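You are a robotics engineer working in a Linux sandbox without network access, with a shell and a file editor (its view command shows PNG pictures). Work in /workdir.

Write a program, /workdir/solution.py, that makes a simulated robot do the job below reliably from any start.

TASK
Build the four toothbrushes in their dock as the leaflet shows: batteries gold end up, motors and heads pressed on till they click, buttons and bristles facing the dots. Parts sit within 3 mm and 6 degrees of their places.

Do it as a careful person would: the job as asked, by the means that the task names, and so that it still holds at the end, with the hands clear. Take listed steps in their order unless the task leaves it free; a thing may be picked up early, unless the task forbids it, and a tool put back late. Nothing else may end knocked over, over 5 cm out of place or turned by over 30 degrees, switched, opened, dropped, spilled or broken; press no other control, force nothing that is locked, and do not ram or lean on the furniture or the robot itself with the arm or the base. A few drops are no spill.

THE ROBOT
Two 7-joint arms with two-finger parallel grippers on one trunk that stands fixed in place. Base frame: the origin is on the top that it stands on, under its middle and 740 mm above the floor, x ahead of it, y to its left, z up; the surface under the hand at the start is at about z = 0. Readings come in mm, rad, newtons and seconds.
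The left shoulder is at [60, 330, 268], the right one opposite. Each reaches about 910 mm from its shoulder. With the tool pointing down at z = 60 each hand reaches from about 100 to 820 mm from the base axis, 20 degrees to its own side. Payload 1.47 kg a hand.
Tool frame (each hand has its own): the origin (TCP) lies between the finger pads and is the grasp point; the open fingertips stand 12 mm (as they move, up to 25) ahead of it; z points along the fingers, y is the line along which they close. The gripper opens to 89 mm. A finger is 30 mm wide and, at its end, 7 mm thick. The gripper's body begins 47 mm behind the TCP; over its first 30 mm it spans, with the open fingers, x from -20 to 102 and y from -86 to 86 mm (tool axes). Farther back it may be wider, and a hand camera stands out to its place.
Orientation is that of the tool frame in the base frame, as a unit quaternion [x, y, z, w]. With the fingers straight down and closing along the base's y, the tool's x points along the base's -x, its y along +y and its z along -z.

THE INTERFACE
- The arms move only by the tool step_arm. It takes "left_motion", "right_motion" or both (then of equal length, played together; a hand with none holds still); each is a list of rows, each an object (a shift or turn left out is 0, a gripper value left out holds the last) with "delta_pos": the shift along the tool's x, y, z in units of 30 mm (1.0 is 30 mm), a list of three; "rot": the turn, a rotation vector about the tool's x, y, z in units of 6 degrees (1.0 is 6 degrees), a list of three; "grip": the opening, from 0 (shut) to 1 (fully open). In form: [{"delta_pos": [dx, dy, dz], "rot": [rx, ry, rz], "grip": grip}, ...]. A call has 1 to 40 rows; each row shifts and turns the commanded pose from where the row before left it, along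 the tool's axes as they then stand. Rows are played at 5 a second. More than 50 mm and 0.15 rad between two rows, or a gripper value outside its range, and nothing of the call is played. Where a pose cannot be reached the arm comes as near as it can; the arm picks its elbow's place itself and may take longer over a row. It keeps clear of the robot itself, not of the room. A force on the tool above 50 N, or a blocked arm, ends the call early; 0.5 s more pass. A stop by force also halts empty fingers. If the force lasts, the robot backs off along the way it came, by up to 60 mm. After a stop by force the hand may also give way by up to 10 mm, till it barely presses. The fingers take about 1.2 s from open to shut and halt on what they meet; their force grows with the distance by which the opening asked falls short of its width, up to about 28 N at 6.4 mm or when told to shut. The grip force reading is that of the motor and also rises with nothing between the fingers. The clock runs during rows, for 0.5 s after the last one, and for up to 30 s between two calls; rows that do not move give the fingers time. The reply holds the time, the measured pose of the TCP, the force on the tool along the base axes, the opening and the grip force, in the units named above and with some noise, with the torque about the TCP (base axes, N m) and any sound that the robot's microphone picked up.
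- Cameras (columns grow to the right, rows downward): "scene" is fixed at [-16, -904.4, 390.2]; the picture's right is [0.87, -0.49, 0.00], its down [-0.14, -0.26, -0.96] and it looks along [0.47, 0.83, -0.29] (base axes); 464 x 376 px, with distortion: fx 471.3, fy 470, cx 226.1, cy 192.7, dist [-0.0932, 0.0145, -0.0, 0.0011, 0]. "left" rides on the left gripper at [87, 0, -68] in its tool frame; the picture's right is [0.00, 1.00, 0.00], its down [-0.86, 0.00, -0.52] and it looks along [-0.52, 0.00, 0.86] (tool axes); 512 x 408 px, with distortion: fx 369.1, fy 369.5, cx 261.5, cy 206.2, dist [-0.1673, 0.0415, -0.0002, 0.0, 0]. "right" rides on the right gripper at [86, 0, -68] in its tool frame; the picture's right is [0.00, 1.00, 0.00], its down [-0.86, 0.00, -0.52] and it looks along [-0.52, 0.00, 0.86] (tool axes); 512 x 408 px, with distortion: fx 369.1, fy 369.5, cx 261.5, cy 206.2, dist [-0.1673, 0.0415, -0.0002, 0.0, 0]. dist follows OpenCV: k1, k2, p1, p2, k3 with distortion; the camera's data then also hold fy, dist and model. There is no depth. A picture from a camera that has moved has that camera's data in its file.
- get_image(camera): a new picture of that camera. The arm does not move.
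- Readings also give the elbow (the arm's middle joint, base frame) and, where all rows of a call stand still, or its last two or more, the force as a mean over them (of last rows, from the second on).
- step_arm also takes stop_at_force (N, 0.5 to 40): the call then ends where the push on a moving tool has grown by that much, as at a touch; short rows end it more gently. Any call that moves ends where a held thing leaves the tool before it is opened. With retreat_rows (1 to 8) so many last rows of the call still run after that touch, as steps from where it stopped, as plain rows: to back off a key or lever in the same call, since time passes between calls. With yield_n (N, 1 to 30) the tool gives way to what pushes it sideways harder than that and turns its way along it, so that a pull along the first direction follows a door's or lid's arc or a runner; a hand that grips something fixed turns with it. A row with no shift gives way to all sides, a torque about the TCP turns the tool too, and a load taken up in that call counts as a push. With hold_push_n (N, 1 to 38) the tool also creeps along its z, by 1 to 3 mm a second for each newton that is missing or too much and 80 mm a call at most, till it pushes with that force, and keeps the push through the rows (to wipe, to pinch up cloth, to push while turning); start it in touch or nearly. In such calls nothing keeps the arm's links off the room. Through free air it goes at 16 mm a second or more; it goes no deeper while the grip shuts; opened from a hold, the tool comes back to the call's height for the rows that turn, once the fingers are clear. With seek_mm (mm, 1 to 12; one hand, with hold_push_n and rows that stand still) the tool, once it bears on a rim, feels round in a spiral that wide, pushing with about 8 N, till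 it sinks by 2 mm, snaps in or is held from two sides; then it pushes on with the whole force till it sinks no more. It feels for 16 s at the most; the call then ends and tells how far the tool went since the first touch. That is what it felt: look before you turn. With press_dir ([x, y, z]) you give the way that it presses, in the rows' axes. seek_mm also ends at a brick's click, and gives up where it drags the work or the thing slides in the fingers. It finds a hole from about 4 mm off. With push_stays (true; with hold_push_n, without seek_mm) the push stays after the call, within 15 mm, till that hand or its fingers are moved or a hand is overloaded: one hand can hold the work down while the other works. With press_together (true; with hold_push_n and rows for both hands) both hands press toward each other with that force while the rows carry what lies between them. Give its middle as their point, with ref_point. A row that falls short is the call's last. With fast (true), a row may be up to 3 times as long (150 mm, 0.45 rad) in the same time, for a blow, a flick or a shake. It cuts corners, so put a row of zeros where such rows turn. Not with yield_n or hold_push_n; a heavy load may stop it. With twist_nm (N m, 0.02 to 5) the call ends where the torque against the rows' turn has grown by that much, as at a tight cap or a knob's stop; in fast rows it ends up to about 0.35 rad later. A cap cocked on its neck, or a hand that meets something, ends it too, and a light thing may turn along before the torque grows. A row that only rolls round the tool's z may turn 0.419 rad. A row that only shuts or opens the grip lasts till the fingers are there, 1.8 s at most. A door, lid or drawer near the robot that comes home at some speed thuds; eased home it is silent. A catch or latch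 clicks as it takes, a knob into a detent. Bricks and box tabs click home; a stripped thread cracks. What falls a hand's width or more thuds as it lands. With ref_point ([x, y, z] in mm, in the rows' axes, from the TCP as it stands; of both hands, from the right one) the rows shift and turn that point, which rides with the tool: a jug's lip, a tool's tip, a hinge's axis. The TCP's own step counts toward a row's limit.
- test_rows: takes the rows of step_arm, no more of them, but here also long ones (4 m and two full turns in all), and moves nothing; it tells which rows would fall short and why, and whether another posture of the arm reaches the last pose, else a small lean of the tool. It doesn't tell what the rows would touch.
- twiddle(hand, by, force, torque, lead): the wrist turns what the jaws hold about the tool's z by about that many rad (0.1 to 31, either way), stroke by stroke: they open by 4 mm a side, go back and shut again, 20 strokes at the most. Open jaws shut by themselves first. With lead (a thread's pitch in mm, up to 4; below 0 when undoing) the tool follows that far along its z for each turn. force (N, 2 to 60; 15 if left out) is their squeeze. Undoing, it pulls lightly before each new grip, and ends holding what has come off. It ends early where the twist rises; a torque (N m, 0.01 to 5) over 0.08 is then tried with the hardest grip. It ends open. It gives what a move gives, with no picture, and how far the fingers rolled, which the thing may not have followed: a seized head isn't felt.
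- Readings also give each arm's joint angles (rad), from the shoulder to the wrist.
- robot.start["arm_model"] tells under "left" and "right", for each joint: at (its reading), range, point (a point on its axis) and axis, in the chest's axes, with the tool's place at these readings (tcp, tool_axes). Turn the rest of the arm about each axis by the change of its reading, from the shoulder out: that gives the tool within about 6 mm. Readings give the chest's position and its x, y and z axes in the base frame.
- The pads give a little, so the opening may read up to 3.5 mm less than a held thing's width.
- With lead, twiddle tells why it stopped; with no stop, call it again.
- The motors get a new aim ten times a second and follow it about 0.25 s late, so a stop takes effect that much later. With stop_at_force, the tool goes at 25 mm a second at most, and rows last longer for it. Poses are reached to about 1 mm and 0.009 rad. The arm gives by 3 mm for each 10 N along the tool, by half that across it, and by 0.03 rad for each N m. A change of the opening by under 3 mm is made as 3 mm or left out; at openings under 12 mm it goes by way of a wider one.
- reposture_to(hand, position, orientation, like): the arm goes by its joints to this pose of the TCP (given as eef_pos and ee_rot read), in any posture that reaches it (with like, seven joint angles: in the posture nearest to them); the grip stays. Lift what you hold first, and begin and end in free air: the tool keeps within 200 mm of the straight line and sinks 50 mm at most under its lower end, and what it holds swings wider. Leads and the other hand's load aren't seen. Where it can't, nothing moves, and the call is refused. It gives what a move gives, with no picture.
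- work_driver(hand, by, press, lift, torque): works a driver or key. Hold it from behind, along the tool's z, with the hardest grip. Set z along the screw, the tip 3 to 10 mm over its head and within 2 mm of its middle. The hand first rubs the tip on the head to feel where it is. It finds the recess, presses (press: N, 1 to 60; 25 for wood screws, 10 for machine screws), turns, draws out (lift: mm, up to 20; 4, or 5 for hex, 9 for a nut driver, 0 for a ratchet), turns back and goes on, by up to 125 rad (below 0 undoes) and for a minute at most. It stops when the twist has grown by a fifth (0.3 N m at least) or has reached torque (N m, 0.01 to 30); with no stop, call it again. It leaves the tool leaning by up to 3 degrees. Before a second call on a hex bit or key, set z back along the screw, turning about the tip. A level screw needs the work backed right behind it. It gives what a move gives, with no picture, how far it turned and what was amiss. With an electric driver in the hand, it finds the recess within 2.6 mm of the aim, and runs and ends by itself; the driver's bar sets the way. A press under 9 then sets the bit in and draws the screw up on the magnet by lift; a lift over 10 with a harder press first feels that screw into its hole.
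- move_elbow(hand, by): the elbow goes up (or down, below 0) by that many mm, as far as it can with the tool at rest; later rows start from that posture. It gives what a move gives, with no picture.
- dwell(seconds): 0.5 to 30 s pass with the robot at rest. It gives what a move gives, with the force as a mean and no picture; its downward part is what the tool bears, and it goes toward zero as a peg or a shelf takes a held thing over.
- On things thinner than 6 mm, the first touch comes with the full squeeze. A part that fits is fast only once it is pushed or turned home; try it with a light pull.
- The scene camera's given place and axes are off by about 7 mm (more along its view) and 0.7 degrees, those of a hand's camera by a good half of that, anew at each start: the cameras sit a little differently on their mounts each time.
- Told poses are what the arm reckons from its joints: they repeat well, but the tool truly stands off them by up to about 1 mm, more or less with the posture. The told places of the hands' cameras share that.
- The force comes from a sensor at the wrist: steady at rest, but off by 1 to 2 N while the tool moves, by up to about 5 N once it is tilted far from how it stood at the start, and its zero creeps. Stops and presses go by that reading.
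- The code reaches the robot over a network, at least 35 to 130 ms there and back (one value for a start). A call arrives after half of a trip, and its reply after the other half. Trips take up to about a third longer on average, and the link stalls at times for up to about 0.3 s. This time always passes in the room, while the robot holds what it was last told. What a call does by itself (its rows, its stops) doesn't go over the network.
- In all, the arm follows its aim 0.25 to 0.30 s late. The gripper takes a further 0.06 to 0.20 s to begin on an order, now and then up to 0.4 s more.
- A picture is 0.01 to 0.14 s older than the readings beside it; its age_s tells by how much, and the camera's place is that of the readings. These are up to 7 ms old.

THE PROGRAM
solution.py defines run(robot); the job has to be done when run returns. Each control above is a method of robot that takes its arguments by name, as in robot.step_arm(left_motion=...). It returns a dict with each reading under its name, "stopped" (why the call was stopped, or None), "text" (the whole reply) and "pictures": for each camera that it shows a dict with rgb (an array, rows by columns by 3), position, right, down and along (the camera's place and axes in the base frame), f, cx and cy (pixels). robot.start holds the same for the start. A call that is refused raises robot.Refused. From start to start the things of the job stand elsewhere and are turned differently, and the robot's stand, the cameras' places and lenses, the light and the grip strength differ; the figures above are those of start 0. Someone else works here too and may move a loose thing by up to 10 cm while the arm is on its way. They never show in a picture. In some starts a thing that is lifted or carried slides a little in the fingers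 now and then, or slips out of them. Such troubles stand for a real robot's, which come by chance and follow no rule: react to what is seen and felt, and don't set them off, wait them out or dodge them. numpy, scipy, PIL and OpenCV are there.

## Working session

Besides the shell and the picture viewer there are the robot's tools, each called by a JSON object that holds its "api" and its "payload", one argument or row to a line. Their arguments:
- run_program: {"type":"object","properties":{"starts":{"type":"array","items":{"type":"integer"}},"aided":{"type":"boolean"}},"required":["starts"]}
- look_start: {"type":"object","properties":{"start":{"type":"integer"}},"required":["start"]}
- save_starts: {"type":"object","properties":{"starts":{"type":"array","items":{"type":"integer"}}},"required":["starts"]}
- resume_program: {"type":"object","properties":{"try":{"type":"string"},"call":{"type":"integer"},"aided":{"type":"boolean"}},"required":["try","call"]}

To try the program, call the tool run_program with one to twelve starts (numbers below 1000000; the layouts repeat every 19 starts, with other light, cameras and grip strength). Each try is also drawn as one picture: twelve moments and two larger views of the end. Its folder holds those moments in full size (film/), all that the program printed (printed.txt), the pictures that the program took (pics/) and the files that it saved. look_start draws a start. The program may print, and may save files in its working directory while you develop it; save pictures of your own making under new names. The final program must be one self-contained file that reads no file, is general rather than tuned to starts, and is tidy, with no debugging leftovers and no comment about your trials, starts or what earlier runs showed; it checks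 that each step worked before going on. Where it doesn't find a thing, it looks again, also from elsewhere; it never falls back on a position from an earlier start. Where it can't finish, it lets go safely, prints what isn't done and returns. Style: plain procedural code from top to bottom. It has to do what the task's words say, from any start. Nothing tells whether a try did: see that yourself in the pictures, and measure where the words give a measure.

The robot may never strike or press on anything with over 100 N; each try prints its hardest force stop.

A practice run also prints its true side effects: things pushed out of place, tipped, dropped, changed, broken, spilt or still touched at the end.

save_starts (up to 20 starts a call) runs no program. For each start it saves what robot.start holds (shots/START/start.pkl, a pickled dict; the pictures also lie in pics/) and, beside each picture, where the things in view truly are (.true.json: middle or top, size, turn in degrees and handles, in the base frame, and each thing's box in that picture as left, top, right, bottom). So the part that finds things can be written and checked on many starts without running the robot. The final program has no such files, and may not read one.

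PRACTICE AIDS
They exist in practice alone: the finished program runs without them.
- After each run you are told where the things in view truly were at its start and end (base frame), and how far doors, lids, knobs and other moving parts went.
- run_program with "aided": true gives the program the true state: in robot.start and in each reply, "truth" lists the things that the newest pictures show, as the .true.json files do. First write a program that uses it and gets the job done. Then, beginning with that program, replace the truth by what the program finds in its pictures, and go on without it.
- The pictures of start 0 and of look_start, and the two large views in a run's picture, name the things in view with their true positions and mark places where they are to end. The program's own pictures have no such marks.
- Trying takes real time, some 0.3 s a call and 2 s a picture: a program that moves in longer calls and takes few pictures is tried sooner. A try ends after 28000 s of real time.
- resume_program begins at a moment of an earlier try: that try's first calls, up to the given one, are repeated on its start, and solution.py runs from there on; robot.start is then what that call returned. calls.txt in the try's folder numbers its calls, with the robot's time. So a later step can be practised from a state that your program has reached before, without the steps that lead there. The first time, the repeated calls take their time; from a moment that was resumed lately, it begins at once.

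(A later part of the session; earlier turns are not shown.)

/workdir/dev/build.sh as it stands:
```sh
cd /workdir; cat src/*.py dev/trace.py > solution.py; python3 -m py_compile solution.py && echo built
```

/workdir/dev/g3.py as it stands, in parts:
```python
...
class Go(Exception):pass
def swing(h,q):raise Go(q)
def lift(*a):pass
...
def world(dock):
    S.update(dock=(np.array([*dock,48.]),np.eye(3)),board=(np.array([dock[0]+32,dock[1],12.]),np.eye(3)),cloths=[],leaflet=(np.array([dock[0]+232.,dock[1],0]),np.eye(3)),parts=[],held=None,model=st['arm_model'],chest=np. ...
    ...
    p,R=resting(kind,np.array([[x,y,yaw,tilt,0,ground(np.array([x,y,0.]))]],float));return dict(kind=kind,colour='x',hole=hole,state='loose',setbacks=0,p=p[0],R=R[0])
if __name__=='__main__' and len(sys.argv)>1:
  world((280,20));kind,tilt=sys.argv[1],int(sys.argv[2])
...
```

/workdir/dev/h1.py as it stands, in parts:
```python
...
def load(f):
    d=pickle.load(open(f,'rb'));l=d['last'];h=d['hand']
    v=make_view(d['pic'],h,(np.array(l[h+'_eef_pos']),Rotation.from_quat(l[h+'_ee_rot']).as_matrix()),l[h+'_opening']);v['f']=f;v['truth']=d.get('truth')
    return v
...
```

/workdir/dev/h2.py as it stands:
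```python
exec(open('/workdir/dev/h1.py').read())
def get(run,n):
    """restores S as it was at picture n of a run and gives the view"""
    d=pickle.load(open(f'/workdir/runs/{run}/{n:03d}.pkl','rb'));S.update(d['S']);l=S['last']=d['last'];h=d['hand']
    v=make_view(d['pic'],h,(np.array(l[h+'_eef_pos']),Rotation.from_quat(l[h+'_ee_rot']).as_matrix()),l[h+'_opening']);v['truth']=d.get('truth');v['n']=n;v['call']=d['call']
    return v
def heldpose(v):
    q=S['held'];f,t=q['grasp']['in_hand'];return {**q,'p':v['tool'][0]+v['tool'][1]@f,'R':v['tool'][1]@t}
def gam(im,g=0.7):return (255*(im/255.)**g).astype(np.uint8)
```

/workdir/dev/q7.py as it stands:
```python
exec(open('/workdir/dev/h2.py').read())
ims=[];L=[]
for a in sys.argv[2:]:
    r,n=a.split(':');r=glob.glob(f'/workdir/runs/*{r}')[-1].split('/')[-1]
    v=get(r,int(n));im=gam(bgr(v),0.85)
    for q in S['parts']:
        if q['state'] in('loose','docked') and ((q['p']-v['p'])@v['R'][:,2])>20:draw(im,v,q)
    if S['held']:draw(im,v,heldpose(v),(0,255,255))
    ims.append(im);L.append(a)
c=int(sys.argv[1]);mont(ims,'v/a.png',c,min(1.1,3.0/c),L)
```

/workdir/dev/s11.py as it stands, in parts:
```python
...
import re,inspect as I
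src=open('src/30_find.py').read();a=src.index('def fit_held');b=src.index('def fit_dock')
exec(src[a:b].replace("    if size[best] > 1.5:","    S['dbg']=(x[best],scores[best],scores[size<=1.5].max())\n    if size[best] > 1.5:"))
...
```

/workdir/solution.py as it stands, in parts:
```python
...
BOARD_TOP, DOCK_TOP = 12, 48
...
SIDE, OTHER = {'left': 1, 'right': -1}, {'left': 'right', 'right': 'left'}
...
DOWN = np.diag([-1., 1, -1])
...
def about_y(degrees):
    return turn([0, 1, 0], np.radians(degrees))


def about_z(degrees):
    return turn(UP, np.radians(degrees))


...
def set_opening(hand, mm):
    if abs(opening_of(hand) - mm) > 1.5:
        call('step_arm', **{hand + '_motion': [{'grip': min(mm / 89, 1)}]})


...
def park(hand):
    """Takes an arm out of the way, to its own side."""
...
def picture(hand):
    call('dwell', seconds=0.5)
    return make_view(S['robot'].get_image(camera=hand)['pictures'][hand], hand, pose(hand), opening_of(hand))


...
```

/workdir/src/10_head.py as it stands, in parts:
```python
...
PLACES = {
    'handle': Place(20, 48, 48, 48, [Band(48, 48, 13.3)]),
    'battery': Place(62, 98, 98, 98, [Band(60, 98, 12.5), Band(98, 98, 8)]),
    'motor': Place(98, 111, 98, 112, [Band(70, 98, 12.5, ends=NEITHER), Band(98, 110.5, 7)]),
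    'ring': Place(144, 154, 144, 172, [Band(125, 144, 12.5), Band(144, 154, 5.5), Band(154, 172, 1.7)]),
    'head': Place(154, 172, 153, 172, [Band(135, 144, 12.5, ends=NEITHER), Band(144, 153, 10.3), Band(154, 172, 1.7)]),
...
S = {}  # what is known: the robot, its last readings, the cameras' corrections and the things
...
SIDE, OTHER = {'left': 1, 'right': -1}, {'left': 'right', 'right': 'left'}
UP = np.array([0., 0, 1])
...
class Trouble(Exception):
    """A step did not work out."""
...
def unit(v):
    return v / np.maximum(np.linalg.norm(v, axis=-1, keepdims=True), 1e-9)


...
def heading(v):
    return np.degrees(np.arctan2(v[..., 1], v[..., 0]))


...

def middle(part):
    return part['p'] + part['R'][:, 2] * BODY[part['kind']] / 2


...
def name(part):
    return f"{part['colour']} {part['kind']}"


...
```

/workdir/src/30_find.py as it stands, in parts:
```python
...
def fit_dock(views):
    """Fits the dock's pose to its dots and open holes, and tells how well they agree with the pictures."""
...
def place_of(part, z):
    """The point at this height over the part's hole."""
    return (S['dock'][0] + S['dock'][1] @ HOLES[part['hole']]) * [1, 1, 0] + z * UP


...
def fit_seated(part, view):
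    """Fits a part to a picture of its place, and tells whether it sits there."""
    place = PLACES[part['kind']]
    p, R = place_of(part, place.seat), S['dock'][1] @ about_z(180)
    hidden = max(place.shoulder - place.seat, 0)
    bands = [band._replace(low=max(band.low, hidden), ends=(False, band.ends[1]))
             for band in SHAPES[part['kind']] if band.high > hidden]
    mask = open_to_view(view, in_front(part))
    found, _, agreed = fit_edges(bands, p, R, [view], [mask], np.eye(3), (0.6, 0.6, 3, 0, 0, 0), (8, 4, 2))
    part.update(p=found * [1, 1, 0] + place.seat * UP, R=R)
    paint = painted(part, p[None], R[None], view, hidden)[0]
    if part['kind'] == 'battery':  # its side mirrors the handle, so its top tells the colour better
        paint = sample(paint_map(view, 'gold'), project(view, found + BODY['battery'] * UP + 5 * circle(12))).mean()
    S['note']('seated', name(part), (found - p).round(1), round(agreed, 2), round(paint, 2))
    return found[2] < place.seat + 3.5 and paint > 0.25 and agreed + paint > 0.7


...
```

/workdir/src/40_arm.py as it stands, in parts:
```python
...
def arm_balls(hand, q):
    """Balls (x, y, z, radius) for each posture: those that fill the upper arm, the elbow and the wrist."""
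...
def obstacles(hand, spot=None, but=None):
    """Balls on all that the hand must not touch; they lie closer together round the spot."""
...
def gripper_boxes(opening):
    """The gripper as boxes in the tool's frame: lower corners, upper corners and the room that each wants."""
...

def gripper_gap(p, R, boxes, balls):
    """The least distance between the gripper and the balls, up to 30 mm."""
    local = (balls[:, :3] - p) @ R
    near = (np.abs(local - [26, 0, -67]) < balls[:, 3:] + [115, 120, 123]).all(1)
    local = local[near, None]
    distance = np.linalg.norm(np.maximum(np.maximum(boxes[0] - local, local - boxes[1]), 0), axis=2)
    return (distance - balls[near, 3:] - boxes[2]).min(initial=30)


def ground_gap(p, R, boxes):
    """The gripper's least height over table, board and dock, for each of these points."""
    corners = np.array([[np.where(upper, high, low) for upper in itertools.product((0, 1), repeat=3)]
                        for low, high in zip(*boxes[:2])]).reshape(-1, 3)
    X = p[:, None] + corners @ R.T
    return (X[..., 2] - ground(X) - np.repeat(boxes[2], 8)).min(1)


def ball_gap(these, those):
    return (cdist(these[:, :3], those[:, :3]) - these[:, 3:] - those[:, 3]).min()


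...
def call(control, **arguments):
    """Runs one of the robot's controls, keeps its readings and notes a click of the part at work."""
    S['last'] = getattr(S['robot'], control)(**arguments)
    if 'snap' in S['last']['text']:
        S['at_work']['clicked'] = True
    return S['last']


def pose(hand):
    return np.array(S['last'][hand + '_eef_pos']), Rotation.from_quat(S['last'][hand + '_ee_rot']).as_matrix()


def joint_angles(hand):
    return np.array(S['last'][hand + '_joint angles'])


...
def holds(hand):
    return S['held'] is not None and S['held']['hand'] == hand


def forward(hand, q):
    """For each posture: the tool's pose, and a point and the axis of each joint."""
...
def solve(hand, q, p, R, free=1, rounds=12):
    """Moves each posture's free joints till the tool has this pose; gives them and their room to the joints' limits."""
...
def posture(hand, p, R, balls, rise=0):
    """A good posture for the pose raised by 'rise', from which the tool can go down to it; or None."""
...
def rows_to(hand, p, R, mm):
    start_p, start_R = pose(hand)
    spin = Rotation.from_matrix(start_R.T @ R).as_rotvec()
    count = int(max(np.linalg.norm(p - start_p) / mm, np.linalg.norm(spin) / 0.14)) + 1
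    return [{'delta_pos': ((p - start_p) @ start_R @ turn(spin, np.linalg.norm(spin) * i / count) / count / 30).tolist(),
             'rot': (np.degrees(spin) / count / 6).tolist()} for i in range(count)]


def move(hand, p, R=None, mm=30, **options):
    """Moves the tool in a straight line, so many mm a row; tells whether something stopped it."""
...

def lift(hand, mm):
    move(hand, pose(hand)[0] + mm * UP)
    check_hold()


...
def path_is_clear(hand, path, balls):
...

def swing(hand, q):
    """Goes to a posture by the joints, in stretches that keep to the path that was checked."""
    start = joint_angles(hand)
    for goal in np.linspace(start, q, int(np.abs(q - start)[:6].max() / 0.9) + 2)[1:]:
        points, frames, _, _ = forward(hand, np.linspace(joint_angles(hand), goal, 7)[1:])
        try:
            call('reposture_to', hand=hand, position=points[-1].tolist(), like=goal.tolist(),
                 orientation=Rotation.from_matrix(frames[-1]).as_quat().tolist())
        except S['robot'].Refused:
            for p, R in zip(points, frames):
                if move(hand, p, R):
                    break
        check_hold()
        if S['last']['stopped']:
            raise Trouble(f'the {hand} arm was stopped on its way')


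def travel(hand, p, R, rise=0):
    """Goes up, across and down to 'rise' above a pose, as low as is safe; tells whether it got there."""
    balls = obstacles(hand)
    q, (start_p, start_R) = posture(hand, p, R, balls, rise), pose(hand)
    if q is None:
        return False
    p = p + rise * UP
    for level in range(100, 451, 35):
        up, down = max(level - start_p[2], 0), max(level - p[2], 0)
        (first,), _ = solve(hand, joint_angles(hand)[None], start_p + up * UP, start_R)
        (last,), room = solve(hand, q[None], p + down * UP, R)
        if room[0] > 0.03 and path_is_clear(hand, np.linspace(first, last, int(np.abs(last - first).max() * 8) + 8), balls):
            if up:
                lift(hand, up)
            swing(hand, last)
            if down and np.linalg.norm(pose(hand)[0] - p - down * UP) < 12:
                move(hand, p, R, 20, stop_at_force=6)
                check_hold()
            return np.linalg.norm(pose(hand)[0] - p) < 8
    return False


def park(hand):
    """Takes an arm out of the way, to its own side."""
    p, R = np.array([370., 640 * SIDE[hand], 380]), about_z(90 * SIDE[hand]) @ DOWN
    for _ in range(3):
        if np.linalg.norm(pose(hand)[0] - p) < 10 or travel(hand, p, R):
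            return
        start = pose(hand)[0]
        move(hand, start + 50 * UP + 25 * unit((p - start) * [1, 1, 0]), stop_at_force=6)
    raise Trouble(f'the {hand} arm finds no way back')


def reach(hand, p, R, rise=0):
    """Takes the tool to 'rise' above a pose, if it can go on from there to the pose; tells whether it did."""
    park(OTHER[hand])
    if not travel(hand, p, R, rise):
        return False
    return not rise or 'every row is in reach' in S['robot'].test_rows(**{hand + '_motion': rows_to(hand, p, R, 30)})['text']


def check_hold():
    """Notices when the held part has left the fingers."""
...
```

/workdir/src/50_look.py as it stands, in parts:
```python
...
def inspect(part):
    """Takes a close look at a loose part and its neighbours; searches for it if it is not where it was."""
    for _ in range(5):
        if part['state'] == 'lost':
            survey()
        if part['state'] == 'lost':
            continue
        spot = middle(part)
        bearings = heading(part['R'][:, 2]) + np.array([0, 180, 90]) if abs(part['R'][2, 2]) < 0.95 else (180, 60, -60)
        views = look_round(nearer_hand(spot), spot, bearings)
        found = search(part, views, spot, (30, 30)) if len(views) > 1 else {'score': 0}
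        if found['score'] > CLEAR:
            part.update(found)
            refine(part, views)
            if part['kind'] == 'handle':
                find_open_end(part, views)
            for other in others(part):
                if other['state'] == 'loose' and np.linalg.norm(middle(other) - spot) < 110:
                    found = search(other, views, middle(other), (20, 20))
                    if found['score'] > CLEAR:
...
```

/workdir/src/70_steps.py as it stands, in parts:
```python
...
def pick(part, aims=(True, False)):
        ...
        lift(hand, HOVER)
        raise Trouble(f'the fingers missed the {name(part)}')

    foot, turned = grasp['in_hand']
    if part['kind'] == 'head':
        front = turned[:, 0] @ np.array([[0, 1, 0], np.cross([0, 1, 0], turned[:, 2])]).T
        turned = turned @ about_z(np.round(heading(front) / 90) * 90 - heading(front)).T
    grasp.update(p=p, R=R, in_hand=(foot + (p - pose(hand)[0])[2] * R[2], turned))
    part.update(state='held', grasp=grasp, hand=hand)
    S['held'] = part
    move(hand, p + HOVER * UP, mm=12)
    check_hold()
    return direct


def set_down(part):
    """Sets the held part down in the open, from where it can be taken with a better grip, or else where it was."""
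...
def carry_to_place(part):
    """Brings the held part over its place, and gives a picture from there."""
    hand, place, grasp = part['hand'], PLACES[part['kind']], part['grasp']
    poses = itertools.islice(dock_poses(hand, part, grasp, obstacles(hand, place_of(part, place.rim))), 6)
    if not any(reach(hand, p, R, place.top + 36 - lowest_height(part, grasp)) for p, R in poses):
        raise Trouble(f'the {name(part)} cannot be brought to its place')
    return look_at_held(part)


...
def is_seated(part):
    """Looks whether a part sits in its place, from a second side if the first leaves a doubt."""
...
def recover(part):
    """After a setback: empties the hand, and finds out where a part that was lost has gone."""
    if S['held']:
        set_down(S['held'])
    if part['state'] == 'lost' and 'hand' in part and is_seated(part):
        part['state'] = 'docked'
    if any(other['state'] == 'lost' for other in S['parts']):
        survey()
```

View /workdir/v/a.png

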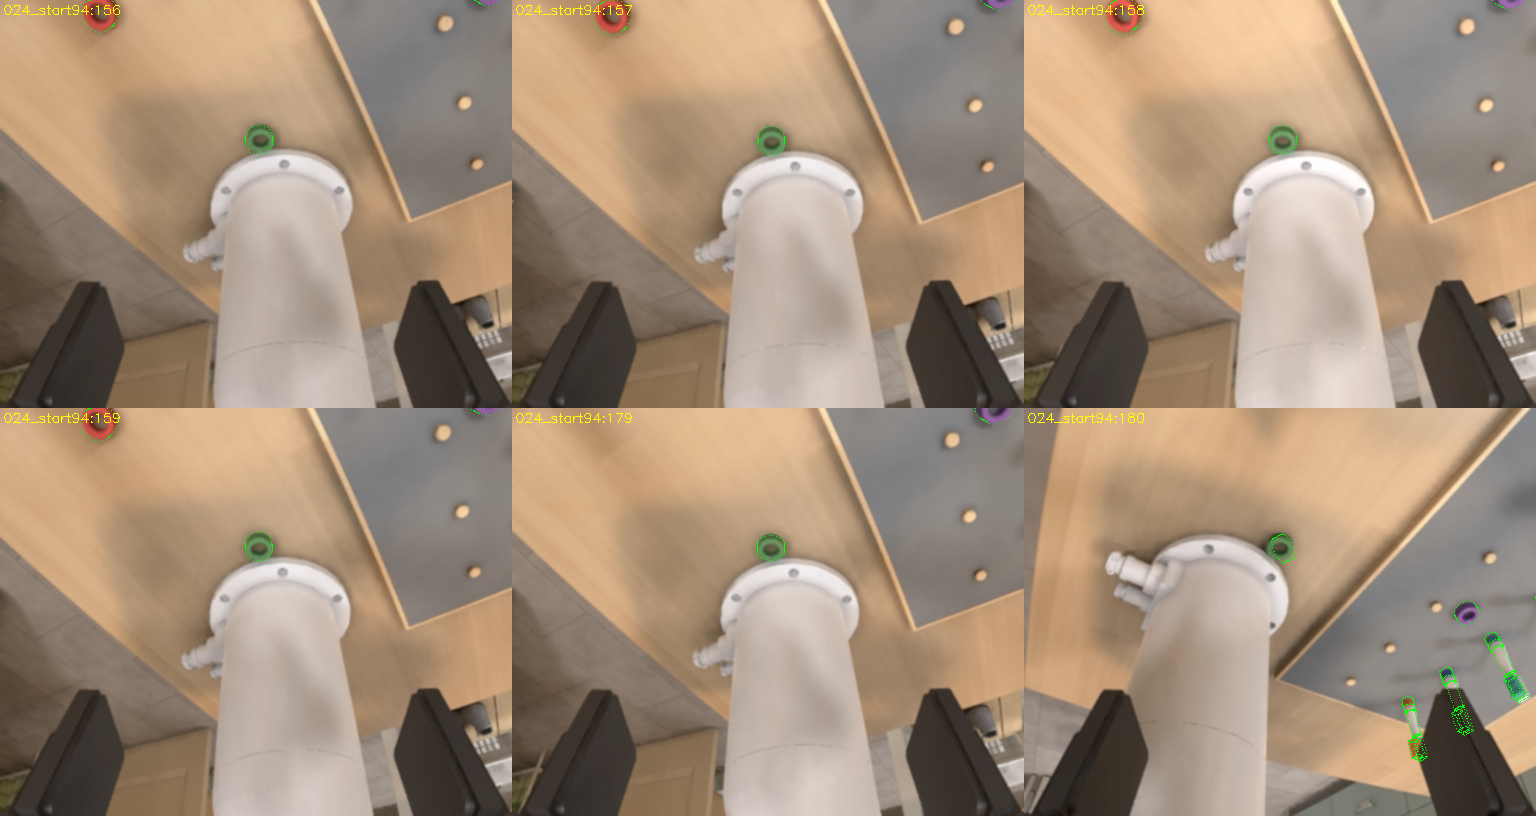

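```bash
cd /workdir && export OMP_NUM_THREADS=1 OPENBLAS_NUM_THREADS=1 && cat > dev/c6.py <<'E'
exec(open('/workdir/dev/g3.py').read().split("if __name__")[0])
world((280,20))
def gaps(h,q):
    q=np.array(q,float)[None];p,R,_,_=forward(h,q);u,e,w=[b[0] for b in arm_balls(h,q)];b=gripper_boxes(40)
    post=np.array([[60,330*SIDE[h],z,48] for z in range(0,280,10)],float)
    return 'p %s lean %.0f | grip-upper %.0f wrist-upper %.0f grip-post %.0f wrist-post %.0f'%(p[0].round(),np.degrees(np.arccos(-R[0][2,2])),gripper_gap(p[0],R[0],b,u),ball_gap(w,u),gripper_gap(p[0],R[0],b,post),ball_gap(w,post))
src=open('src/40_arm.py').read();a=src.index('def gripper_gap');b=src.index('def ground_gap');exec(src[a:b].replace('initial=30','initial=99').replace('[115, 120, 123]','[215, 220, 223]'))
for h,q,t in [('right',[2.3,-1.03,-0.44,2.48,-0.12,2.11,0.54],'REF'),('right',[0.13,-1.02,-0.44,2.47,-0.15,2.12,0.46],'REF'),('right',[-0.43,-1.12,-0.37,2.52,0.04,2.02,0.9],'REF'),('right',[-0.12,-1.01,-0.44,2.37,-0.02,2.13,0.75],'REF'),('left',[1.51,-1.29,-0.61,2.52,-0.08,1.99,1.3],'REF'),
 ('right',[0.05,-1.0,-0.69,2.93,-0.41,1.65,0.39],'REF'),('left',[-0.1,-1.06,0.67,2.93,0.57,1.49,2.98],'REF'),('right',[-1.83,-1.01,0.46,2.97,0.49,1.56,1.57],'REF'),('right',[-0.27,-0.95,-0.29,2.89,-0.23,1.69,0.06],'REF'),('right',[0.71,-1.07,0.61,2.87,0.33,1.78,-0.42],'REF'),
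 ('right',[-1.0,-1.0,-0.16,2.64,0.13,1.95,0.54],'got'),('right',[-0.73,-0.88,0.1,2.85,-0.01,1.7,-0.17],'got'),('left',[-0.13,-0.98,0.53,2.83,0.44,1.5,3.04],'got'),('right',[1.46,-0.9,0.05,2.52,0,2.04,-0.08],'got'),('right',[1.15,-0.66,0.35,2.61,0.05,1.94,2.91],'got'),('right',[-0.38,-1.04,-0.22,2.5,-0.06,2.0,0.31],'got'),('left',[1.1,-0.86,-0.6,2.46,0.09,2.04,-2.34],'got'),('right',[-1.06,-0.87,0.35,2.82,0.26,1.45,0.76],'got')]:
    print(t,h[0],q[:3],gaps(h,q))
E
python3 dev/c6.py
```

```text
REF r [2.3, -1.03, -0.44] p [  66. -238.  309.] lean 30 | grip-upper 28 wrist-upper 155 grip-post 25 wrist-post 168
REF r [0.13, -1.02, -0.44] p [ 131. -395.  310.] lean 30 | grip-upper 29 wrist-upper 157 grip-post 26 wrist-post 171
REF r [-0.43, -1.12, -0.37] p [ 131. -386.  318.] lean 27 | grip-upper 19 wrist-upper 150 grip-post 16 wrist-post 163
REF r [-0.12, -1.01, -0.44] p [ 131. -395.  346.] lean 30 | grip-upper 48 wrist-upper 168 grip-post 44 wrist-post 198
REF l [1.51, -1.29, -0.61] p [132. 256. 309.] lean 30 | grip-upper 27 wrist-upper 150 grip-post 24 wrist-post 166
REF r [0.05, -1.0, -0.69] p [ 132. -395.  135.] lean 30 | grip-upper 43 wrist-upper 83 grip-post 22 wrist-post 90
REF l [-0.1, -1.06, 0.67] p [181. 226. 135.] lean 15 | grip-upper -12 wrist-upper 51 grip-post 24 wrist-post 76
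REF r [-1.83, -1.01, 0.46] p [ 131. -442.  137.] lean 23 | grip-upper 20 wrist-upper 57 grip-post 36 wrist-post 68
REF r [-0.27, -0.95, -0.29] p [ 127. -402.  170.] lean 29 | grip-upper 33 wrist-upper 90 grip-post 19 wrist-post 92
REF r [0.71, -1.07, 0.61] p [  68. -240.  170.] lean 30 | grip-upper -1 wrist-upper 62 grip-post 16 wrist-post 91
got r [-1.0, -1.0, -0.16] p [ 131. -395.  275.] lean 30 | grip-upper 14 wrist-upper 134 grip-post 12 wrist-post 135
got r [-0.73, -0.88, 0.1] p [ 128. -396.  182.] lean 31 | grip-upper 37 wrist-upper 97 grip-post 19 wrist-post 99
got l [-0.13, -0.98, 0.53] p [207. 233. 171.] lean 14 | grip-upper -1 wrist-upper 77 grip-post 35 wrist-post 109
got r [1.46, -0.9, 0.05] p [  66. -237.  300.] lean 30 | grip-upper 22 wrist-upper 150 grip-post 23 wrist-post 162
got r [1.15, -0.66, 0.35] p [  66. -234.  240.] lean 45 | grip-upper 19 wrist-upper 126 grip-post 22 wrist-post 145
got r [-0.38, -1.04, -0.22] p [ 138. -400.  314.] lean 20 | grip-upper 41 wrist-upper 153 grip-post 39 wrist-post 171
got l [1.1, -0.86, -0.6] p [142. 257. 311.] lean 45 | grip-upper 34 wrist-upper 158 grip-post 31 wrist-post 180
got r [-1.06, -0.87, 0.35] p [ 201. -429.  173.] lean 16 | grip-upper 69 wrist-upper 91 grip-post 71 wrist-post 118
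```

```bash
cd /workdir && export OMP_NUM_THREADS=1 OPENBLAS_NUM_THREADS=1 && sed -n 156,170p runs/024_start86/log.txt | cut -c1-200; grep -n "seated blue motor" runs/024_start86/log.txt | grep -v is_seated | cut -c1-100;  python3 dev/q7.py 3 024_start86:83 024_start86:84 024_start86:124
```

```text
[483|81]   refine blue motor (view,view,view) -> None score 0.63 mid [ 451.3 -178.5   23.1] tilt 89 head -21 T[ 0.6 -0.6  0.6] tilt 90 yaw -111.0
[492|82]   refine blue motor (view) 1 -> None score 0.63 mid [ 451.7 -178.5   22.9] tilt 89 head -21 T[ 0.2 -0.5  0.8] tilt 90 yaw -111.0
[492|82]   shows blue motor (view) -> 0.51 
[495|82]   close_on right 25 -> True 24.8
[496|82]     stop [469.0, -185.3, 91.1] [0.9, 1.0, -0.8] stopped in row 5 (right hand): the held thing left the tool; the commanded pose is now the measured one []
[496|82]   TROUBLE pick the blue motor slipped out of the fingers
[496|82]  TROUBLE install the blue motor slipped out of the fingers
[496|82] > recover blue motor
[502|83]   fit_dock (view) -> True 
[502|83]   seated blue motor [ 0.  -0.1  1.5] 0.09 0.14
[505|84]   fit_dock (view) -> True 
[505|84]   seated blue motor [ 0.1  0.3 -0.4] 0.18 0.52
[505|84]  is_seated blue motor -> True  T[ 185.7 -198.1 -111. ] tilt 91 yaw -111.0 OFF
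[505|84] > install pink motor
[505|84]  > inspect pink motor
165:[502|83]   seated blue motor [ 0.  -0.1  1.5] 0.09 0.14
167:[505|84]   seated blue motor [ 0.1  0.3 -0.4] 0.18 0.52
270:[824|124]   seated blue motor [0.  0.2 1.8] 0.09 0.14
272:[827|125]   seated blue motor [-0.1  0.2  0.9] 0.1 0.59
277:[830|126]   seated blue motor [-0.   0.1  0. ] 0.12 0.14
279:[833|127]   seated blue motor [-0.1  0.2  1.1] 0.13 0.58
286:[847|129]   seated blue motor [ 0.  -0.   1.8] 0.08 0.14
288:[850|130]   seated blue motor [-0.1  0.2  1. ] 0.13 0.55
293:[853|131]   seated blue motor [-0.   0.2 -1. ] 0.13 0.14
295:[856|132]   seated blue motor [ 0.   0.4 -0.3] 0.17 0.58
302:[874|134]   seated blue motor [0.  0.1 1.5] 0.08 0.14
304:[877|135]   seated blue motor [-0.   0.2  0.7] 0.11 0.58
309:[880|136]   seated blue motor [0.  0.1 1.4] 0.09 0.14
311:[883|137]   seated blue motor [-0.   0.2  0.8] 0.12 0.53
342:[1007|161]   seated blue motor [-0.   0.5  0. ] 0.74 0.99
```

View /workdir/v/a.png

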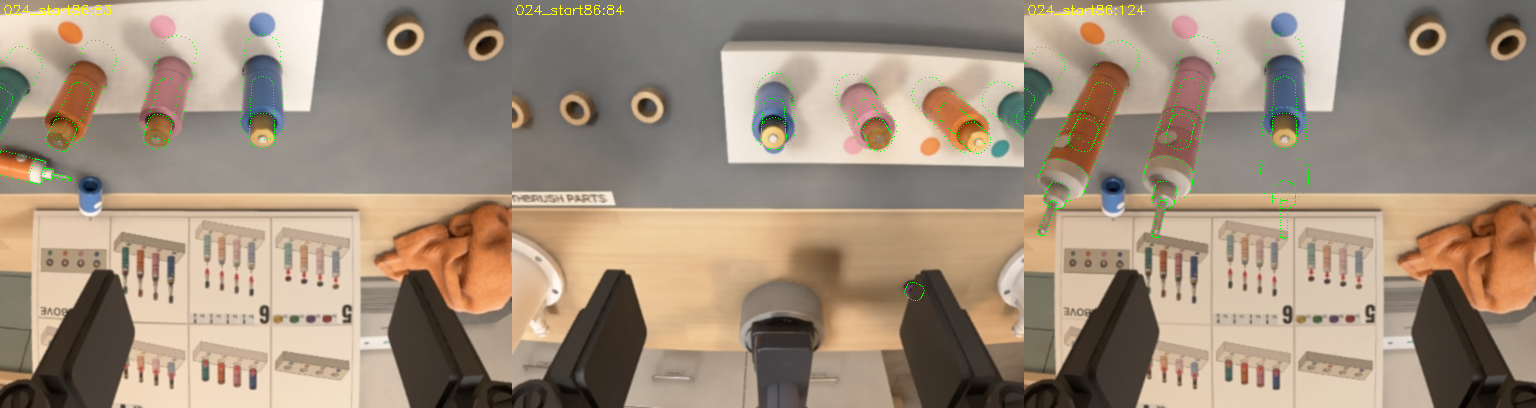

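```bash
cd /workdir && export OMP_NUM_THREADS=1 OPENBLAS_NUM_THREADS=1 && cat > dev/s12.py <<'E'
exec(open('/workdir/dev/h2.py').read())
import re,collections
ST=collections.defaultdict(list);HALF={'handle':39,'battery':25,'motor':37,'ring':4.5,'head':38}
for r in sorted(glob.glob('runs/02[014-9]_*')+glob.glob('runs/03*')):
    if sys.argv[1:] and not any(a in r for a in sys.argv[1:]):continue
    for l in open(r+'/log.txt'):
        m=re.match(r'\[\d+\|(\d+)\] +seated (\w+) (\w+)',l)
        if not m:continue
        v=get(r[5:],int(m[1]));q=S.get('at_work')
        if not q or q.get('kind')!=m[3]:continue
        out=[];S['note']=lambda *a:out.append(a);fit_dock([v]);ok=fit_seated(q,v);_,_,d,ag,pt=out[0]
        c=place_of(q,PLACES[q['kind']].seat+HALF[q['kind']])
        T=[x for x in v['truth'] or [] if 'centre' in x and q['kind'] in x['name'] and (q['colour'] in x['name'] or q['kind']=='battery')]
        e=min([np.linalg.norm(t['centre']-c) for t in T],default=-1)
        far=(v['p']-c)[0]>0
        ST[(q['kind'],'there' if 0<=e<5 else 'unknown' if e<0 or q['kind']=='battery' else 'absent','far' if far else 'near')].append((ag,pt,r[5:8]+':'+r.split('start')[1]+':'+m[1]))
for k in sorted(ST):
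    L=sorted(ST[k],reverse=k[1]=='absent');print(k,len(L),' '.join('%.2f/%.2f@%s'%x for x in L[:4]),'| min paint %.2f'%min(x[1] for x in L))
E
timeout 570 python3 dev/s12.py
```

```text
('battery', 'there', 'near') 47 0.35/0.81@024:81:100 0.39/0.96@024:86:78 0.40/0.83@021:67:91 0.52/0.91@021:62:86 | min paint 0.32
('battery', 'unknown', 'far') 2 0.22/0.00@021:62:157 0.76/0.00@021:63:186 | min paint 0.00
('battery', 'unknown', 'near') 2 0.03/0.00@021:62:156 0.42/0.00@021:63:185 | min paint 0.00
('handle', 'absent', 'far') 2 0.36/0.00@024:81:59 0.33/0.00@021:58:53 | min paint 0.00
('handle', 'absent', 'near') 2 0.31/0.00@021:58:52 0.27/0.00@024:81:58 | min paint 0.00
('handle', 'there', 'near') 52 0.51/0.99@021:62:52 0.53/0.93@021:61:38 0.54/0.79@021:67:56 0.55/0.80@024:82:32 | min paint 0.69
('head', 'absent', 'far') 2 0.24/0.00@021:58:225 0.22/0.00@021:58:276 | min paint 0.00
('head', 'absent', 'near') 2 0.33/0.00@021:58:275 0.19/0.00@021:58:224 | min paint 0.00
('head', 'there', 'near') 20 0.46/0.56@021:63:321 0.48/0.41@021:62:251 0.52/0.44@021:73:192 0.55/0.48@021:58:244 | min paint 0.31
('head', 'unknown', 'near') 22 0.48/0.64@021:62:260 0.53/0.69@021:58:267 0.53/0.77@024:82:198 0.56/0.87@021:58:258 | min paint 0.62
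('motor', 'absent', 'far') 9 0.18/0.52@024:86:84 0.17/0.58@024:86:132 0.15/0.51@021:71:156 0.14/0.47@021:71:88 | min paint 0.47
('motor', 'absent', 'near') 9 0.15/0.13@021:71:155 0.13/0.14@024:86:131 0.12/0.14@024:86:126 0.09/0.14@024:86:83 | min paint 0.13
('motor', 'there', 'near') 34 0.57/0.88@021:71:177 0.58/0.76@021:75:158 0.58/0.90@021:71:108 0.59/0.58@021:75:167 | min paint 0.58
('motor', 'unknown', 'far') 1 0.10/0.92@021:63:230 | min paint 0.92
('motor', 'unknown', 'near') 15 0.07/0.48@021:63:229 0.63/1.00@021:71:139 0.63/1.00@024:82:140 0.67/1.00@021:67:143 | min paint 0.48
('ring', 'absent', 'far') 1 0.22/0.00@021:58:179 | min paint 0.00
('ring', 'absent', 'near') 1 0.40/0.00@021:58:178 | min paint 0.00
('ring', 'there', 'near') 42 0.76/0.85@024:81:183 0.79/0.97@021:71:214 0.84/0.98@024:81:176 0.89/0.57@021:71:188 | min paint 0.16
```

```bash
cd /workdir && export OMP_NUM_THREADS=1 OPENBLAS_NUM_THREADS=1 && cp -r src src_024 && python3 - <<'E'
s=open('src/30_find.py').read()
s=s.replace("paint > 0.25 and agreed + paint > 0.7","paint > 0.15 and agreed > 0.3")
open('src/30_find.py','w').write(s)

s=open('src/10_head.py').read()
s=s.replace('''def middle(part):''','''def off_post(p):
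    """The level way to this point from the nearer of the two posts that the arms stand on."""
    return (p - [60, np.copysign(330, p[1]), 0]) * [1, 1, 0]


def middle(part):''')
open('src/10_head.py','w').write(s)

s=open('src/40_arm.py').read()
s=s.replace('''def lift(hand, mm):''','''def in_reach(hand, p, R):
    """Whether the arm can take the tool to this pose in a straight line."""
    return 'every row is in reach' in S['robot'].test_rows(**{hand + '_motion': rows_to(hand, p, R, 30)})['text']


def glide(hand, p, R, **options):
    """Moves the tool in a straight line, if the arm can follow that; tells whether it got there."""
    if in_reach(hand, p, R):
        move(hand, p, R, **options)
        check_hold()
    return np.linalg.norm(pose(hand)[0] - p) < 8


def lift(hand, mm):''')
a=s.index('def swing');b=s.index('def park')
s=s[:a]+'''def swing(hand, q):
    """Goes to a posture by the joints, in stretches that keep to the path that was checked; tells whether it got there."""
    start = joint_angles(hand)
    for goal in np.linspace(start, q, int(np.abs(q - start)[:6].max() / 0.9) + 2)[1:]:
        points, frames, _, _ = forward(hand, np.linspace(joint_angles(hand), goal, 7)[1:])
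        try:
            call('reposture_to', hand=hand, position=points[-1].tolist(), like=goal.tolist(),
                 orientation=Rotation.from_matrix(frames[-1]).as_quat().tolist())
        except S['robot'].Refused:
            if not holds(hand) or not all(glide(hand, p, R) for p, R in zip(points, frames)):
                return False
        check_hold()
        if S['last']['stopped']:
            raise Trouble(f'the {hand} arm was stopped on its way')
    return True


def way_out(p, level):
    """Points from p up to a level; from beside a post they also lead out into the open."""
    points = [p + max(level - p[2], 0) * UP]
    if np.linalg.norm(off_post(p)) < 185:
        points = [p + max(min(level, 170) - p[2], 0) * UP, points[0] + 200 * unit(off_post(p)) - off_post(p)]
    return [p] + [point for point in points if np.linalg.norm(point - p) > 1]


def travel(hand, p, R, rise=0):
    """Goes up, across and down to 'rise' above a pose, as low as is safe; tells whether it got there."""
    balls = obstacles(hand)
    q, (start_p, start_R) = posture(hand, p, R, balls, rise), pose(hand)
    if q is None:
        return False
    for level in range(100, 451, 35):
        going, coming = way_out(start_p, level), way_out(p + rise * UP, level)[::-1]
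        (first,), _ = solve(hand, joint_angles(hand)[None], going[-1], start_R)
        (last,), room = solve(hand, q[None], coming[0], R)
        if room[0] > 0.03 and path_is_clear(hand, np.linspace(first, last, int(np.abs(last - first).max() * 8) + 8), balls):
            for point in going[1:]:
                move(hand, point)
                check_hold()
            return (swing(hand, last) and np.linalg.norm(pose(hand)[0] - coming[0]) < 8
                    and all(glide(hand, point, R, mm=20, stop_at_force=6) for point in coming[1:]))
    return False


'''+s[b:]
s=s.replace('''    if not travel(hand, p, R, rise):
        return False
    return not rise or 'every row is in reach' in S['robot'].test_rows(**{hand + '_motion': rows_to(hand, p, R, 30)})['text']
''','''    return travel(hand, p, R, rise) and (not rise or in_reach(hand, p, R))
''')
open('src/40_arm.py','w').write(s)

s=open('src/50_look.py').read()
s=s.replace('''        bearings = heading(part['R'][:, 2]) + np.array([0, 180, 90]) if abs(part['R'][2, 2]) < 0.95 else (180, 60, -60)
''','''        bearings = heading(part['R'][:, 2]) + np.array([0, 180, 90]) if abs(part['R'][2, 2]) < 0.95 else (180, 60, -60)
        if np.linalg.norm(off_post(spot)) < 150:
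            bearings = heading(off_post(spot)) + np.array([0, 50, -50])
''')
s=s.replace("if len(views) > 1 else {'score': 0}","if views else {'score': 0}")
open('src/50_look.py','w').write(s)

s=open('src/70_steps.py').read()
s=s.replace("part.update(state='held', grasp=grasp, hand=hand)","part.update(state='held', grasp=grasp, hand=hand, carried=False)")
s=s.replace("""        raise Trouble(f'the {name(part)} cannot be brought to its place')
""","""        raise Trouble(f'the {name(part)} cannot be brought to its place')
    part['carried'] = True
""")
s=s.replace("if part['state'] == 'lost' and 'hand' in part and is_seated(part):","if part['state'] == 'lost' and part.get('carried') and is_seated(part):")
open('src/70_steps.py','w').write(s)
E
cat > dev/mkres.py <<'E'
# usage: mkres.py run_suffix picture [names of parts to do ...]; builds solution.py that goes on from that picture
import sys,glob,pickle,base64,subprocess
r=glob.glob(f'/workdir/runs/*{sys.argv[1]}')[-1];n=int(sys.argv[2])
d=pickle.load(open(f'{r}/{n:03d}.pkl','rb'))
calls=[l.split()[0] for l in open(r+'/calls.txt') if 'get_image' in l]
subprocess.run('bash /workdir/dev/build.sh',shell=True)
open('/workdir/solution.py','a').write('''
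import base64
_SAVED=pickle.loads(base64.b64decode(%r));_ONLY=%r
def get_bearings():
    S.update(_SAVED)
    for q in S['parts']:q['setbacks']=0
    if S['held']:set_down(S['held'])
_inst=install
def install(part):
    if part['done'] or (_ONLY and not any(o in name(part)+str(part['hole']) for o in _ONLY)):return
    if part['setbacks']>1:return
    _inst(part)
_run2=run
def run(robot):
    robot.start.update({'arm_model':_SAVED['model'],'chest position':_SAVED['chest']})
    _run2(robot)
'''%(base64.b64encode(pickle.dumps(d['S'])).decode(),sys.argv[3:]))
print(r.split('/')[-1],'call',calls[n-1])
E
sed -i 's/def swing(h,q):raise Go(q)/def swing(h,q):raise Go(q)\ndef move(*a,**k):pass/' dev/g3.py; timeout 400 python3 dev/g3.py ring 0;  python3 dev/mkres.py 024_start94 155 "green ring" battery
```

```text
131 -394 1s 0rD30
66 -241 1s 0rD30
126 -257 1s 0rD30
140 -330 7s NONE
60 -420 1s 0rD30
20 -240 1s 0rD30
128 -206 1s 0rD30
90 -150 1s 0rD15
180 -330 1s 2rD30
180 -221 1s 0rD15
built
024_start94 call 1102
```

```bash
cd /workdir && cat > dev/mkres.py <<'E'
# usage: mkres.py run_suffix:picture[:name,name] ...; builds a solution.py that goes on from any of these pictures
import sys,glob,pickle,base64,subprocess
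ALL=[]
for a in sys.argv[1:]:
    a=a.split(':');r=glob.glob(f'/workdir/runs/*{a[0]}')[-1];n=int(a[1])
    d=pickle.load(open(f'{r}/{n:03d}.pkl','rb'))
    calls=[l.split()[0] for l in open(r+'/calls.txt') if 'get_image' in l]
    ALL.append((d['last']['t'],d['S'],a[2].split(',') if a[2:] else []));print(r.split('/')[-1],'call',calls[n-1])
subprocess.run('bash /workdir/dev/build.sh',shell=True)
open('/workdir/solution.py','a').write('''
import base64
_ALL=pickle.loads(base64.b64decode(%r))
def get_bearings():
    S.update(_SAVED)
    for q in S['parts']:q['setbacks']=0
_inst=install
def install(part):
    if part['done'] or (_ONLY and not any(o in name(part)+str(part['hole']) for o in _ONLY)):return
    if part['setbacks']>1:return
    _inst(part)
_run2=run
def run(robot):
    global _SAVED,_ONLY
    _,_SAVED,_ONLY=min(_ALL,key=lambda a:abs(a[0]-robot.start['t']))
    robot.start.update({'arm_model':_SAVED['model'],'chest position':_SAVED['chest']})
    _run2(robot)
'''%base64.b64encode(pickle.dumps(ALL)).decode())
E
grep -n "> install green ring" runs/024_start86/log.txt | head -1;  python3 dev/mkres.py "024_start94:155:green ring,battery" "024_start81:167:yellow ring" "024_start86:171:green ring"
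```

```text
370:[1081|171] > install green ring
built
024_start94 call 1102
024_start81 call 1107
024_start86 call 1081
```

{"api": "resume_program", "payload": {
  "try": "024_start94",
  "call": 1102,
  "aided": true
}}

```text
start 94: the program ran to its end; ended at 2127 s after 210 calls; force stops 0; side effects: none; picture: runs/025_start94/film.png
truly, at the start (base frame, mm): blue brush handle middle [297.0, 353.0, 51.0], turned -24.0 degrees; toothbrush battery middle [247.0, 216.0, 37.0], turned -32.0 degrees; yellow name ring middle [259.0, -390.0, 17.0], turned -118.0 degrees; pink brush handle middle [377.0, 44.0, 51.0], turned -73.0 degrees; orange brush handle middle [388.0, 492.0, 12.0], turned 176.0 degrees; purple name ring middle [258.0, -222.0, 17.0], turned -94.0 degrees; teal brush handle middle [409.0, 250.0, 51.0], turned 104.0 degrees; toothbrush battery middle [267.0, 396.0, 37.0], turned -90.0 degrees; blue brush motor middle [495.0, -213.0, 13.0], turned 15.0 degrees; blue brush head middle [310.0, -294.0, 50.0], turned -90.0 degrees; pink brush motor middle [456.0, -360.0, 24.0], turned 168.0 degrees; pink brush head middle [310.0, -170.0, 50.0], turned -90.0 degrees; orange brush motor middle [469.0, -158.0, 24.0], turned 150.0 degrees; orange brush head middle [310.0, -356.0, 50.0], turned -90.0 degrees; teal brush motor middle [357.0, -389.0, 24.0], turned 178.0 degrees; teal brush head middle [310.0, -232.0, 50.0], turned -90.0 degrees
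truly, at the end (base frame, mm): blue brush handle middle [280.0, 111.0, 59.0], turned -27.0 degrees; yellow name ring middle [280.0, 110.0, 149.0], turned -118.0 degrees; pink brush handle middle [280.0, 50.0, 59.0], turned -75.0 degrees; orange brush handle middle [279.0, -9.0, 59.0], turned 80.0 degrees; toothbrush battery middle [126.0, 257.0, 7.0], turned 88.0 degrees; purple name ring middle [258.0, -222.0, 17.0], turned -94.0 degrees; teal brush handle middle [280.0, -70.0, 59.0], turned 103.0 degrees; blue brush motor middle [280.0, 111.0, 135.0], turned -89.0 degrees; blue brush head middle [310.0, -294.0, 50.0], turned -90.0 degrees; pink brush motor middle [280.0, 50.0, 135.0], turned -89.0 degrees; pink brush head middle [310.0, -170.0, 50.0], turned -90.0 degrees; orange brush motor middle [469.0, -158.0, 24.0], turned 150.0 degrees; orange brush head middle [310.0, -356.0, 50.0], turned -90.0 degrees; teal brush motor middle [280.0, -70.0, 135.0], turned -88.0 degrees; teal brush head middle [310.0, -232.0, 50.0], turned -90.0 degrees
Setback: there is no way to grip the gold battery
Setback: there is no way to grip the gold battery
Setback: there is no way to grip the green ring
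Setback: there is no way to grip the green ring
Not done: yellow ring of brush 1, blue head of brush 1, green ring of brush 2, pink head of brush 2, gold battery of brush 3, orange motor of brush 3, purple ring of brush 3, orange head of brush 3, red ring of brush 4, teal head of brush 4
```

```bash
cd /workdir; ls runs | tail -1; cut -c1-260 runs/$(ls runs | tail -1)/log.txt | head -70
```

```text
025_start94
[0|0] > install gold battery
[0|0]  > inspect gold battery
[28|3]   refine gold battery (view,view,view) -> None score 0.44 mid [124.7 255.9   6.9] tilt 90 head 178 T[2.  1.1 0.1] tilt 90 yaw 88.0
[39|3]   TEST left hand would fall short: row 3 (row 3: the arm would meet the robot's body; short by 25.0 mm and 0.0 rad; no clear posture reaches the last pose from here)
[44|3]   TEST left hand would fall short: row 1, 2, 3, 4 (row 1: the arm would meet the robot's body; short by 20.0 mm and 0.0 rad; no clear posture reaches the last pose from here)
[52|3]   TEST right hand would fall short: row 2, 3, 4 (row 2: the arm would meet the other arm; short by 13.0 mm and 0.0 rad; no clear posture reaches the last pose from here; it does with the tool turned by [0.017, 0.524, 0.0] rad about the base axes)
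[54|3]   TEST right hand would fall short: row 3, 4 (row 3: the arm would meet the other arm; short by 24.0 mm and 0.0 rad; no clear posture reaches the last pose from here; it does with the tool turned by [0.017, 0.524, 0.0] rad about the base axes)
[58|3]   TEST right hand would fall short: row 3, 4, 5 (row 3: the arm would meet the other arm; short by 5.0 mm and 0.0 rad; no clear posture reaches the last pose from here; it does with the tool turned by [0.017, 0.524, 0.0] rad about the base axes)
[58|3]   TROUBLE pick there is no way to grip the gold battery
[58|3]  TROUBLE install there is no way to grip the gold battery
[58|3] > recover gold battery
[58|3] > install gold battery
[58|3]  > inspect gold battery
[86|6]   refine gold battery (view,view,view) -> None score 0.45 mid [124.7 255.9   6.9] tilt 90 head 178 T[2.  1.  0.1] tilt 90 yaw 88.0
[97|6]   TEST left hand would fall short: row 3, 4 (row 3: the arm would meet the robot's body; short by 4.0 mm and 0.0 rad; no clear posture reaches the last pose from here)
[102|6]   TEST left hand would fall short: row 1, 2, 3 (row 1: the arm would meet the robot's body; short by 13.0 mm and 0.0 rad; no clear posture reaches the last pose from here)
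[110|6]   TEST right hand would fall short: row 2, 3, 4 (row 2: the arm would meet the other arm; short by 13.0 mm and 0.0 rad; no clear posture reaches the last pose from here; it does with the tool turned by [0.017, 0.524, 0.0] rad about the base axes)
[112|6]   TEST right hand would fall short: row 3, 4 (row 3: the arm would meet the other arm; short by 24.0 mm and 0.0 rad; no clear posture reaches the last pose from here; it does with the tool turned by [0.017, 0.524, 0.0] rad about the base axes)
[114|6]   TEST right hand would fall short: row 3, 4 (row 3: the arm would meet the other arm; short by 14.0 mm and 0.0 rad; no clear posture reaches the last pose from here; it does with the tool turned by [0.017, 0.524, 0.0] rad about the base axes)
[114|6]   TROUBLE pick there is no way to grip the gold battery
[114|6]  TROUBLE install there is no way to grip the gold battery
[114|6] > recover gold battery
[114|6] > install green ring
[114|6]  > inspect green ring
[134|9]   refine green ring (view,view,view) -> None score 0.70 mid [  80.5 -257.6    4.5] tilt 0 head 0 T[0.5 1.6 0.5] tilt 0 yaw 146.0
[146|9]   TEST right hand would fall short: row 1, 2, 3, 4 (row 1: the arm would meet the robot's body; short by 20.0 mm and 0.0 rad; no clear posture reaches the last pose from here)
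[149|9]   TEST right hand would fall short: row 4 (row 4: the arm would meet the robot's body; short by 6.0 mm and 0.0 rad; no clear posture reaches the last pose from here)
[160|9]   TEST left hand would fall short: row 5, 6 (row 5: the arm would meet the other arm; short by 15.0 mm and 0.0 rad; no clear posture reaches the last pose from here; it does with the tool turned by [-0.244, 0.07, 0.0] rad about the base axes)
[160|9]   TROUBLE pick there is no way to grip the green ring
[160|9]  TROUBLE install there is no way to grip the green ring
[160|9] > recover green ring
[160|9] > install green ring
[160|9]  > inspect green ring
[183|12]   refine green ring (view,view,view) -> None score 0.69 mid [  80.6 -257.6    4.5] tilt 0 head 0 T[0.4 1.6 0.5] tilt 0 yaw 146.0
[195|12]   TEST right hand would fall short: row 1, 2, 3, 4 (row 1: the arm would meet the robot's body; short by 21.0 mm and 0.0 rad; no clear posture reaches the last pose from here)
[198|12]   TEST right hand would fall short: row 4 (row 4: the arm would meet the robot's body; short by 6.0 mm and 0.0 rad; no clear posture reaches the last pose from here)
[207|12]   TEST left hand would fall short: row 5, 6 (row 5: the arm would meet the other arm; short by 16.0 mm and 0.0 rad; no clear posture reaches the last pose from here; it does with the tool turned by [-0.244, 0.07, 0.0] rad about the base axes)
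[207|12]   TROUBLE pick there is no way to grip the green ring
[207|12]  TROUBLE install there is no way to grip the green ring
[207|12] > recover green ring
[210|12] END real 182 cpu 29 sim 2127
```

```bash
cd /workdir && cat > dev/e3.py <<'E'

import pickle,re
def run(robot):
    S.update(robot=robot, last=robot.start, model=robot.start['arm_model'], chest=np.array(robot.start['chest position']),held=None,at_work={},parts=[],cloths=[])
    S.update(dock=(np.array([310., 0, DOCK_TOP]), np.eye(3)), board=(np.array([340., 0, BOARD_TOP]), np.eye(3)),leaflet=(np.array([540., 0, 0]), np.eye(3)))
    out=[];post=np.array([60,-330,0.])
    for hand,azs in (('right',(60,-40)),('left',(60,))):
        park(OTHER[hand]);set_opening(hand,30)
        for az in azs:
            u=about_z(az)[:,0]
            for yaw,pitch in [(0,0),(90,0),(0,15),(0,30),(0,45),(0,60),(180,-30),(180,-45),(180,-60),(45,30),(-45,45),(90,45),(135,-45)]:
                R=about_z(az+yaw)@about_y(pitch)@DOWN;p=post+210*u+170*UP
                try:ok=travel(hand,p,R)
                except Trouble:ok=False
                if not ok:out.append((hand,az,yaw,pitch,None));continue
                for op in (30,89) if (yaw,pitch) in((0,30),(90,0)) else (30,):
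                    set_opening(hand,op)
                    for z in (10,40,80,120,170):
                        p0,R0=pose(hand);a=post+170*u+z*UP
                        rows=[{'delta_pos':((a-p0)@R0/30).tolist()}]+[{'delta_pos':(-3*u@R0/30).tolist()}]*39
                        t=robot.test_rows(**{hand+'_motion':rows})['text']
                        out.append((hand,az,yaw,pitch,op,z,R0,joint_angles(hand),joint_angles(OTHER[hand]),t))
                    set_opening(hand,30)
        pickle.dump(out,open('oracle.pkl','wb'))
E
cat src/[1-8]*.py dev/e3.py > solution.py
```

```text
(no output)
```

{"api": "run_program", "payload": {
  "starts": [0],
  "aided": true
}}

```text
start 0: the program ran to its end; ended at 290 s after 340 calls; force stops 0; side effects: none; picture: runs/026_start0/film.png
truly, at the start (base frame, mm): blue brush handle middle [473.0, 361.0, 51.0], turned 11.0 degrees; toothbrush battery middle [276.0, 158.0, 37.0], turned -45.0 degrees; yellow name ring middle [234.0, -310.0, 17.0], turned 172.0 degrees; pink brush handle middle [509.0, -49.0, 51.0], turned 148.0 degrees; toothbrush battery middle [313.0, 249.0, 37.0], turned -119.0 degrees; green name ring middle [305.0, -305.0, 17.0], turned 94.0 degrees; orange brush handle middle [368.0, 240.0, 51.0], turned 146.0 degrees; toothbrush battery middle [317.0, 284.0, 37.0], turned -90.0 degrees; purple name ring middle [211.0, -157.0, 17.0], turned 160.0 degrees; teal brush handle middle [353.0, 321.0, 51.0], turned -176.0 degrees; toothbrush battery middle [245.0, 164.0, 37.0], turned 81.0 degrees; red name ring middle [235.0, -234.0, 17.0], turned 25.0 degrees; blue brush motor middle [483.0, -279.0, 25.0], turned 50.0 degrees; blue brush head middle [360.0, -344.0,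 50.0], turned -90.0 degrees; pink brush motor middle [434.0, -418.0, 25.0], turned 159.0 degrees; pink brush head middle [360.0, -220.0, 50.0], turned -90.0 degrees
truly, at the end (base frame, mm): blue brush handle middle [473.0, 361.0, 51.0], turned 11.0 degrees; toothbrush battery middle [276.0, 158.0, 37.0], turned -45.0 degrees; yellow name ring middle [234.0, -310.0, 17.0], turned 172.0 degrees; pink brush handle middle [509.0, -49.0, 51.0], turned 148.0 degrees; toothbrush battery middle [313.0, 249.0, 37.0], turned -119.0 degrees; green name ring middle [305.0, -305.0, 17.0], turned 94.0 degrees; orange brush handle middle [368.0, 240.0, 51.0], turned 146.0 degrees; purple name ring middle [211.0, -157.0, 17.0], turned 160.0 degrees; teal brush handle middle [353.0, 321.0, 51.0], turned -176.0 degrees; toothbrush battery middle [245.0, 164.0, 37.0], turned 81.0 degrees; red name ring middle [235.0, -234.0, 17.0], turned 25.0 degrees; blue brush motor middle [483.0, -279.0, 25.0], turned 50.0 degrees; blue brush head middle [360.0, -344.0, 50.0], turned -90.0 degrees; pink brush motor middle [434.0, -418.0, 25.0], turned 159.0 degrees; pink brush head middle [360.0, -220.0, 50.0], turned -90.0 degrees; orange brush motor middle [459.0, -131.0, 25.0], turned -133.0 degrees
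```

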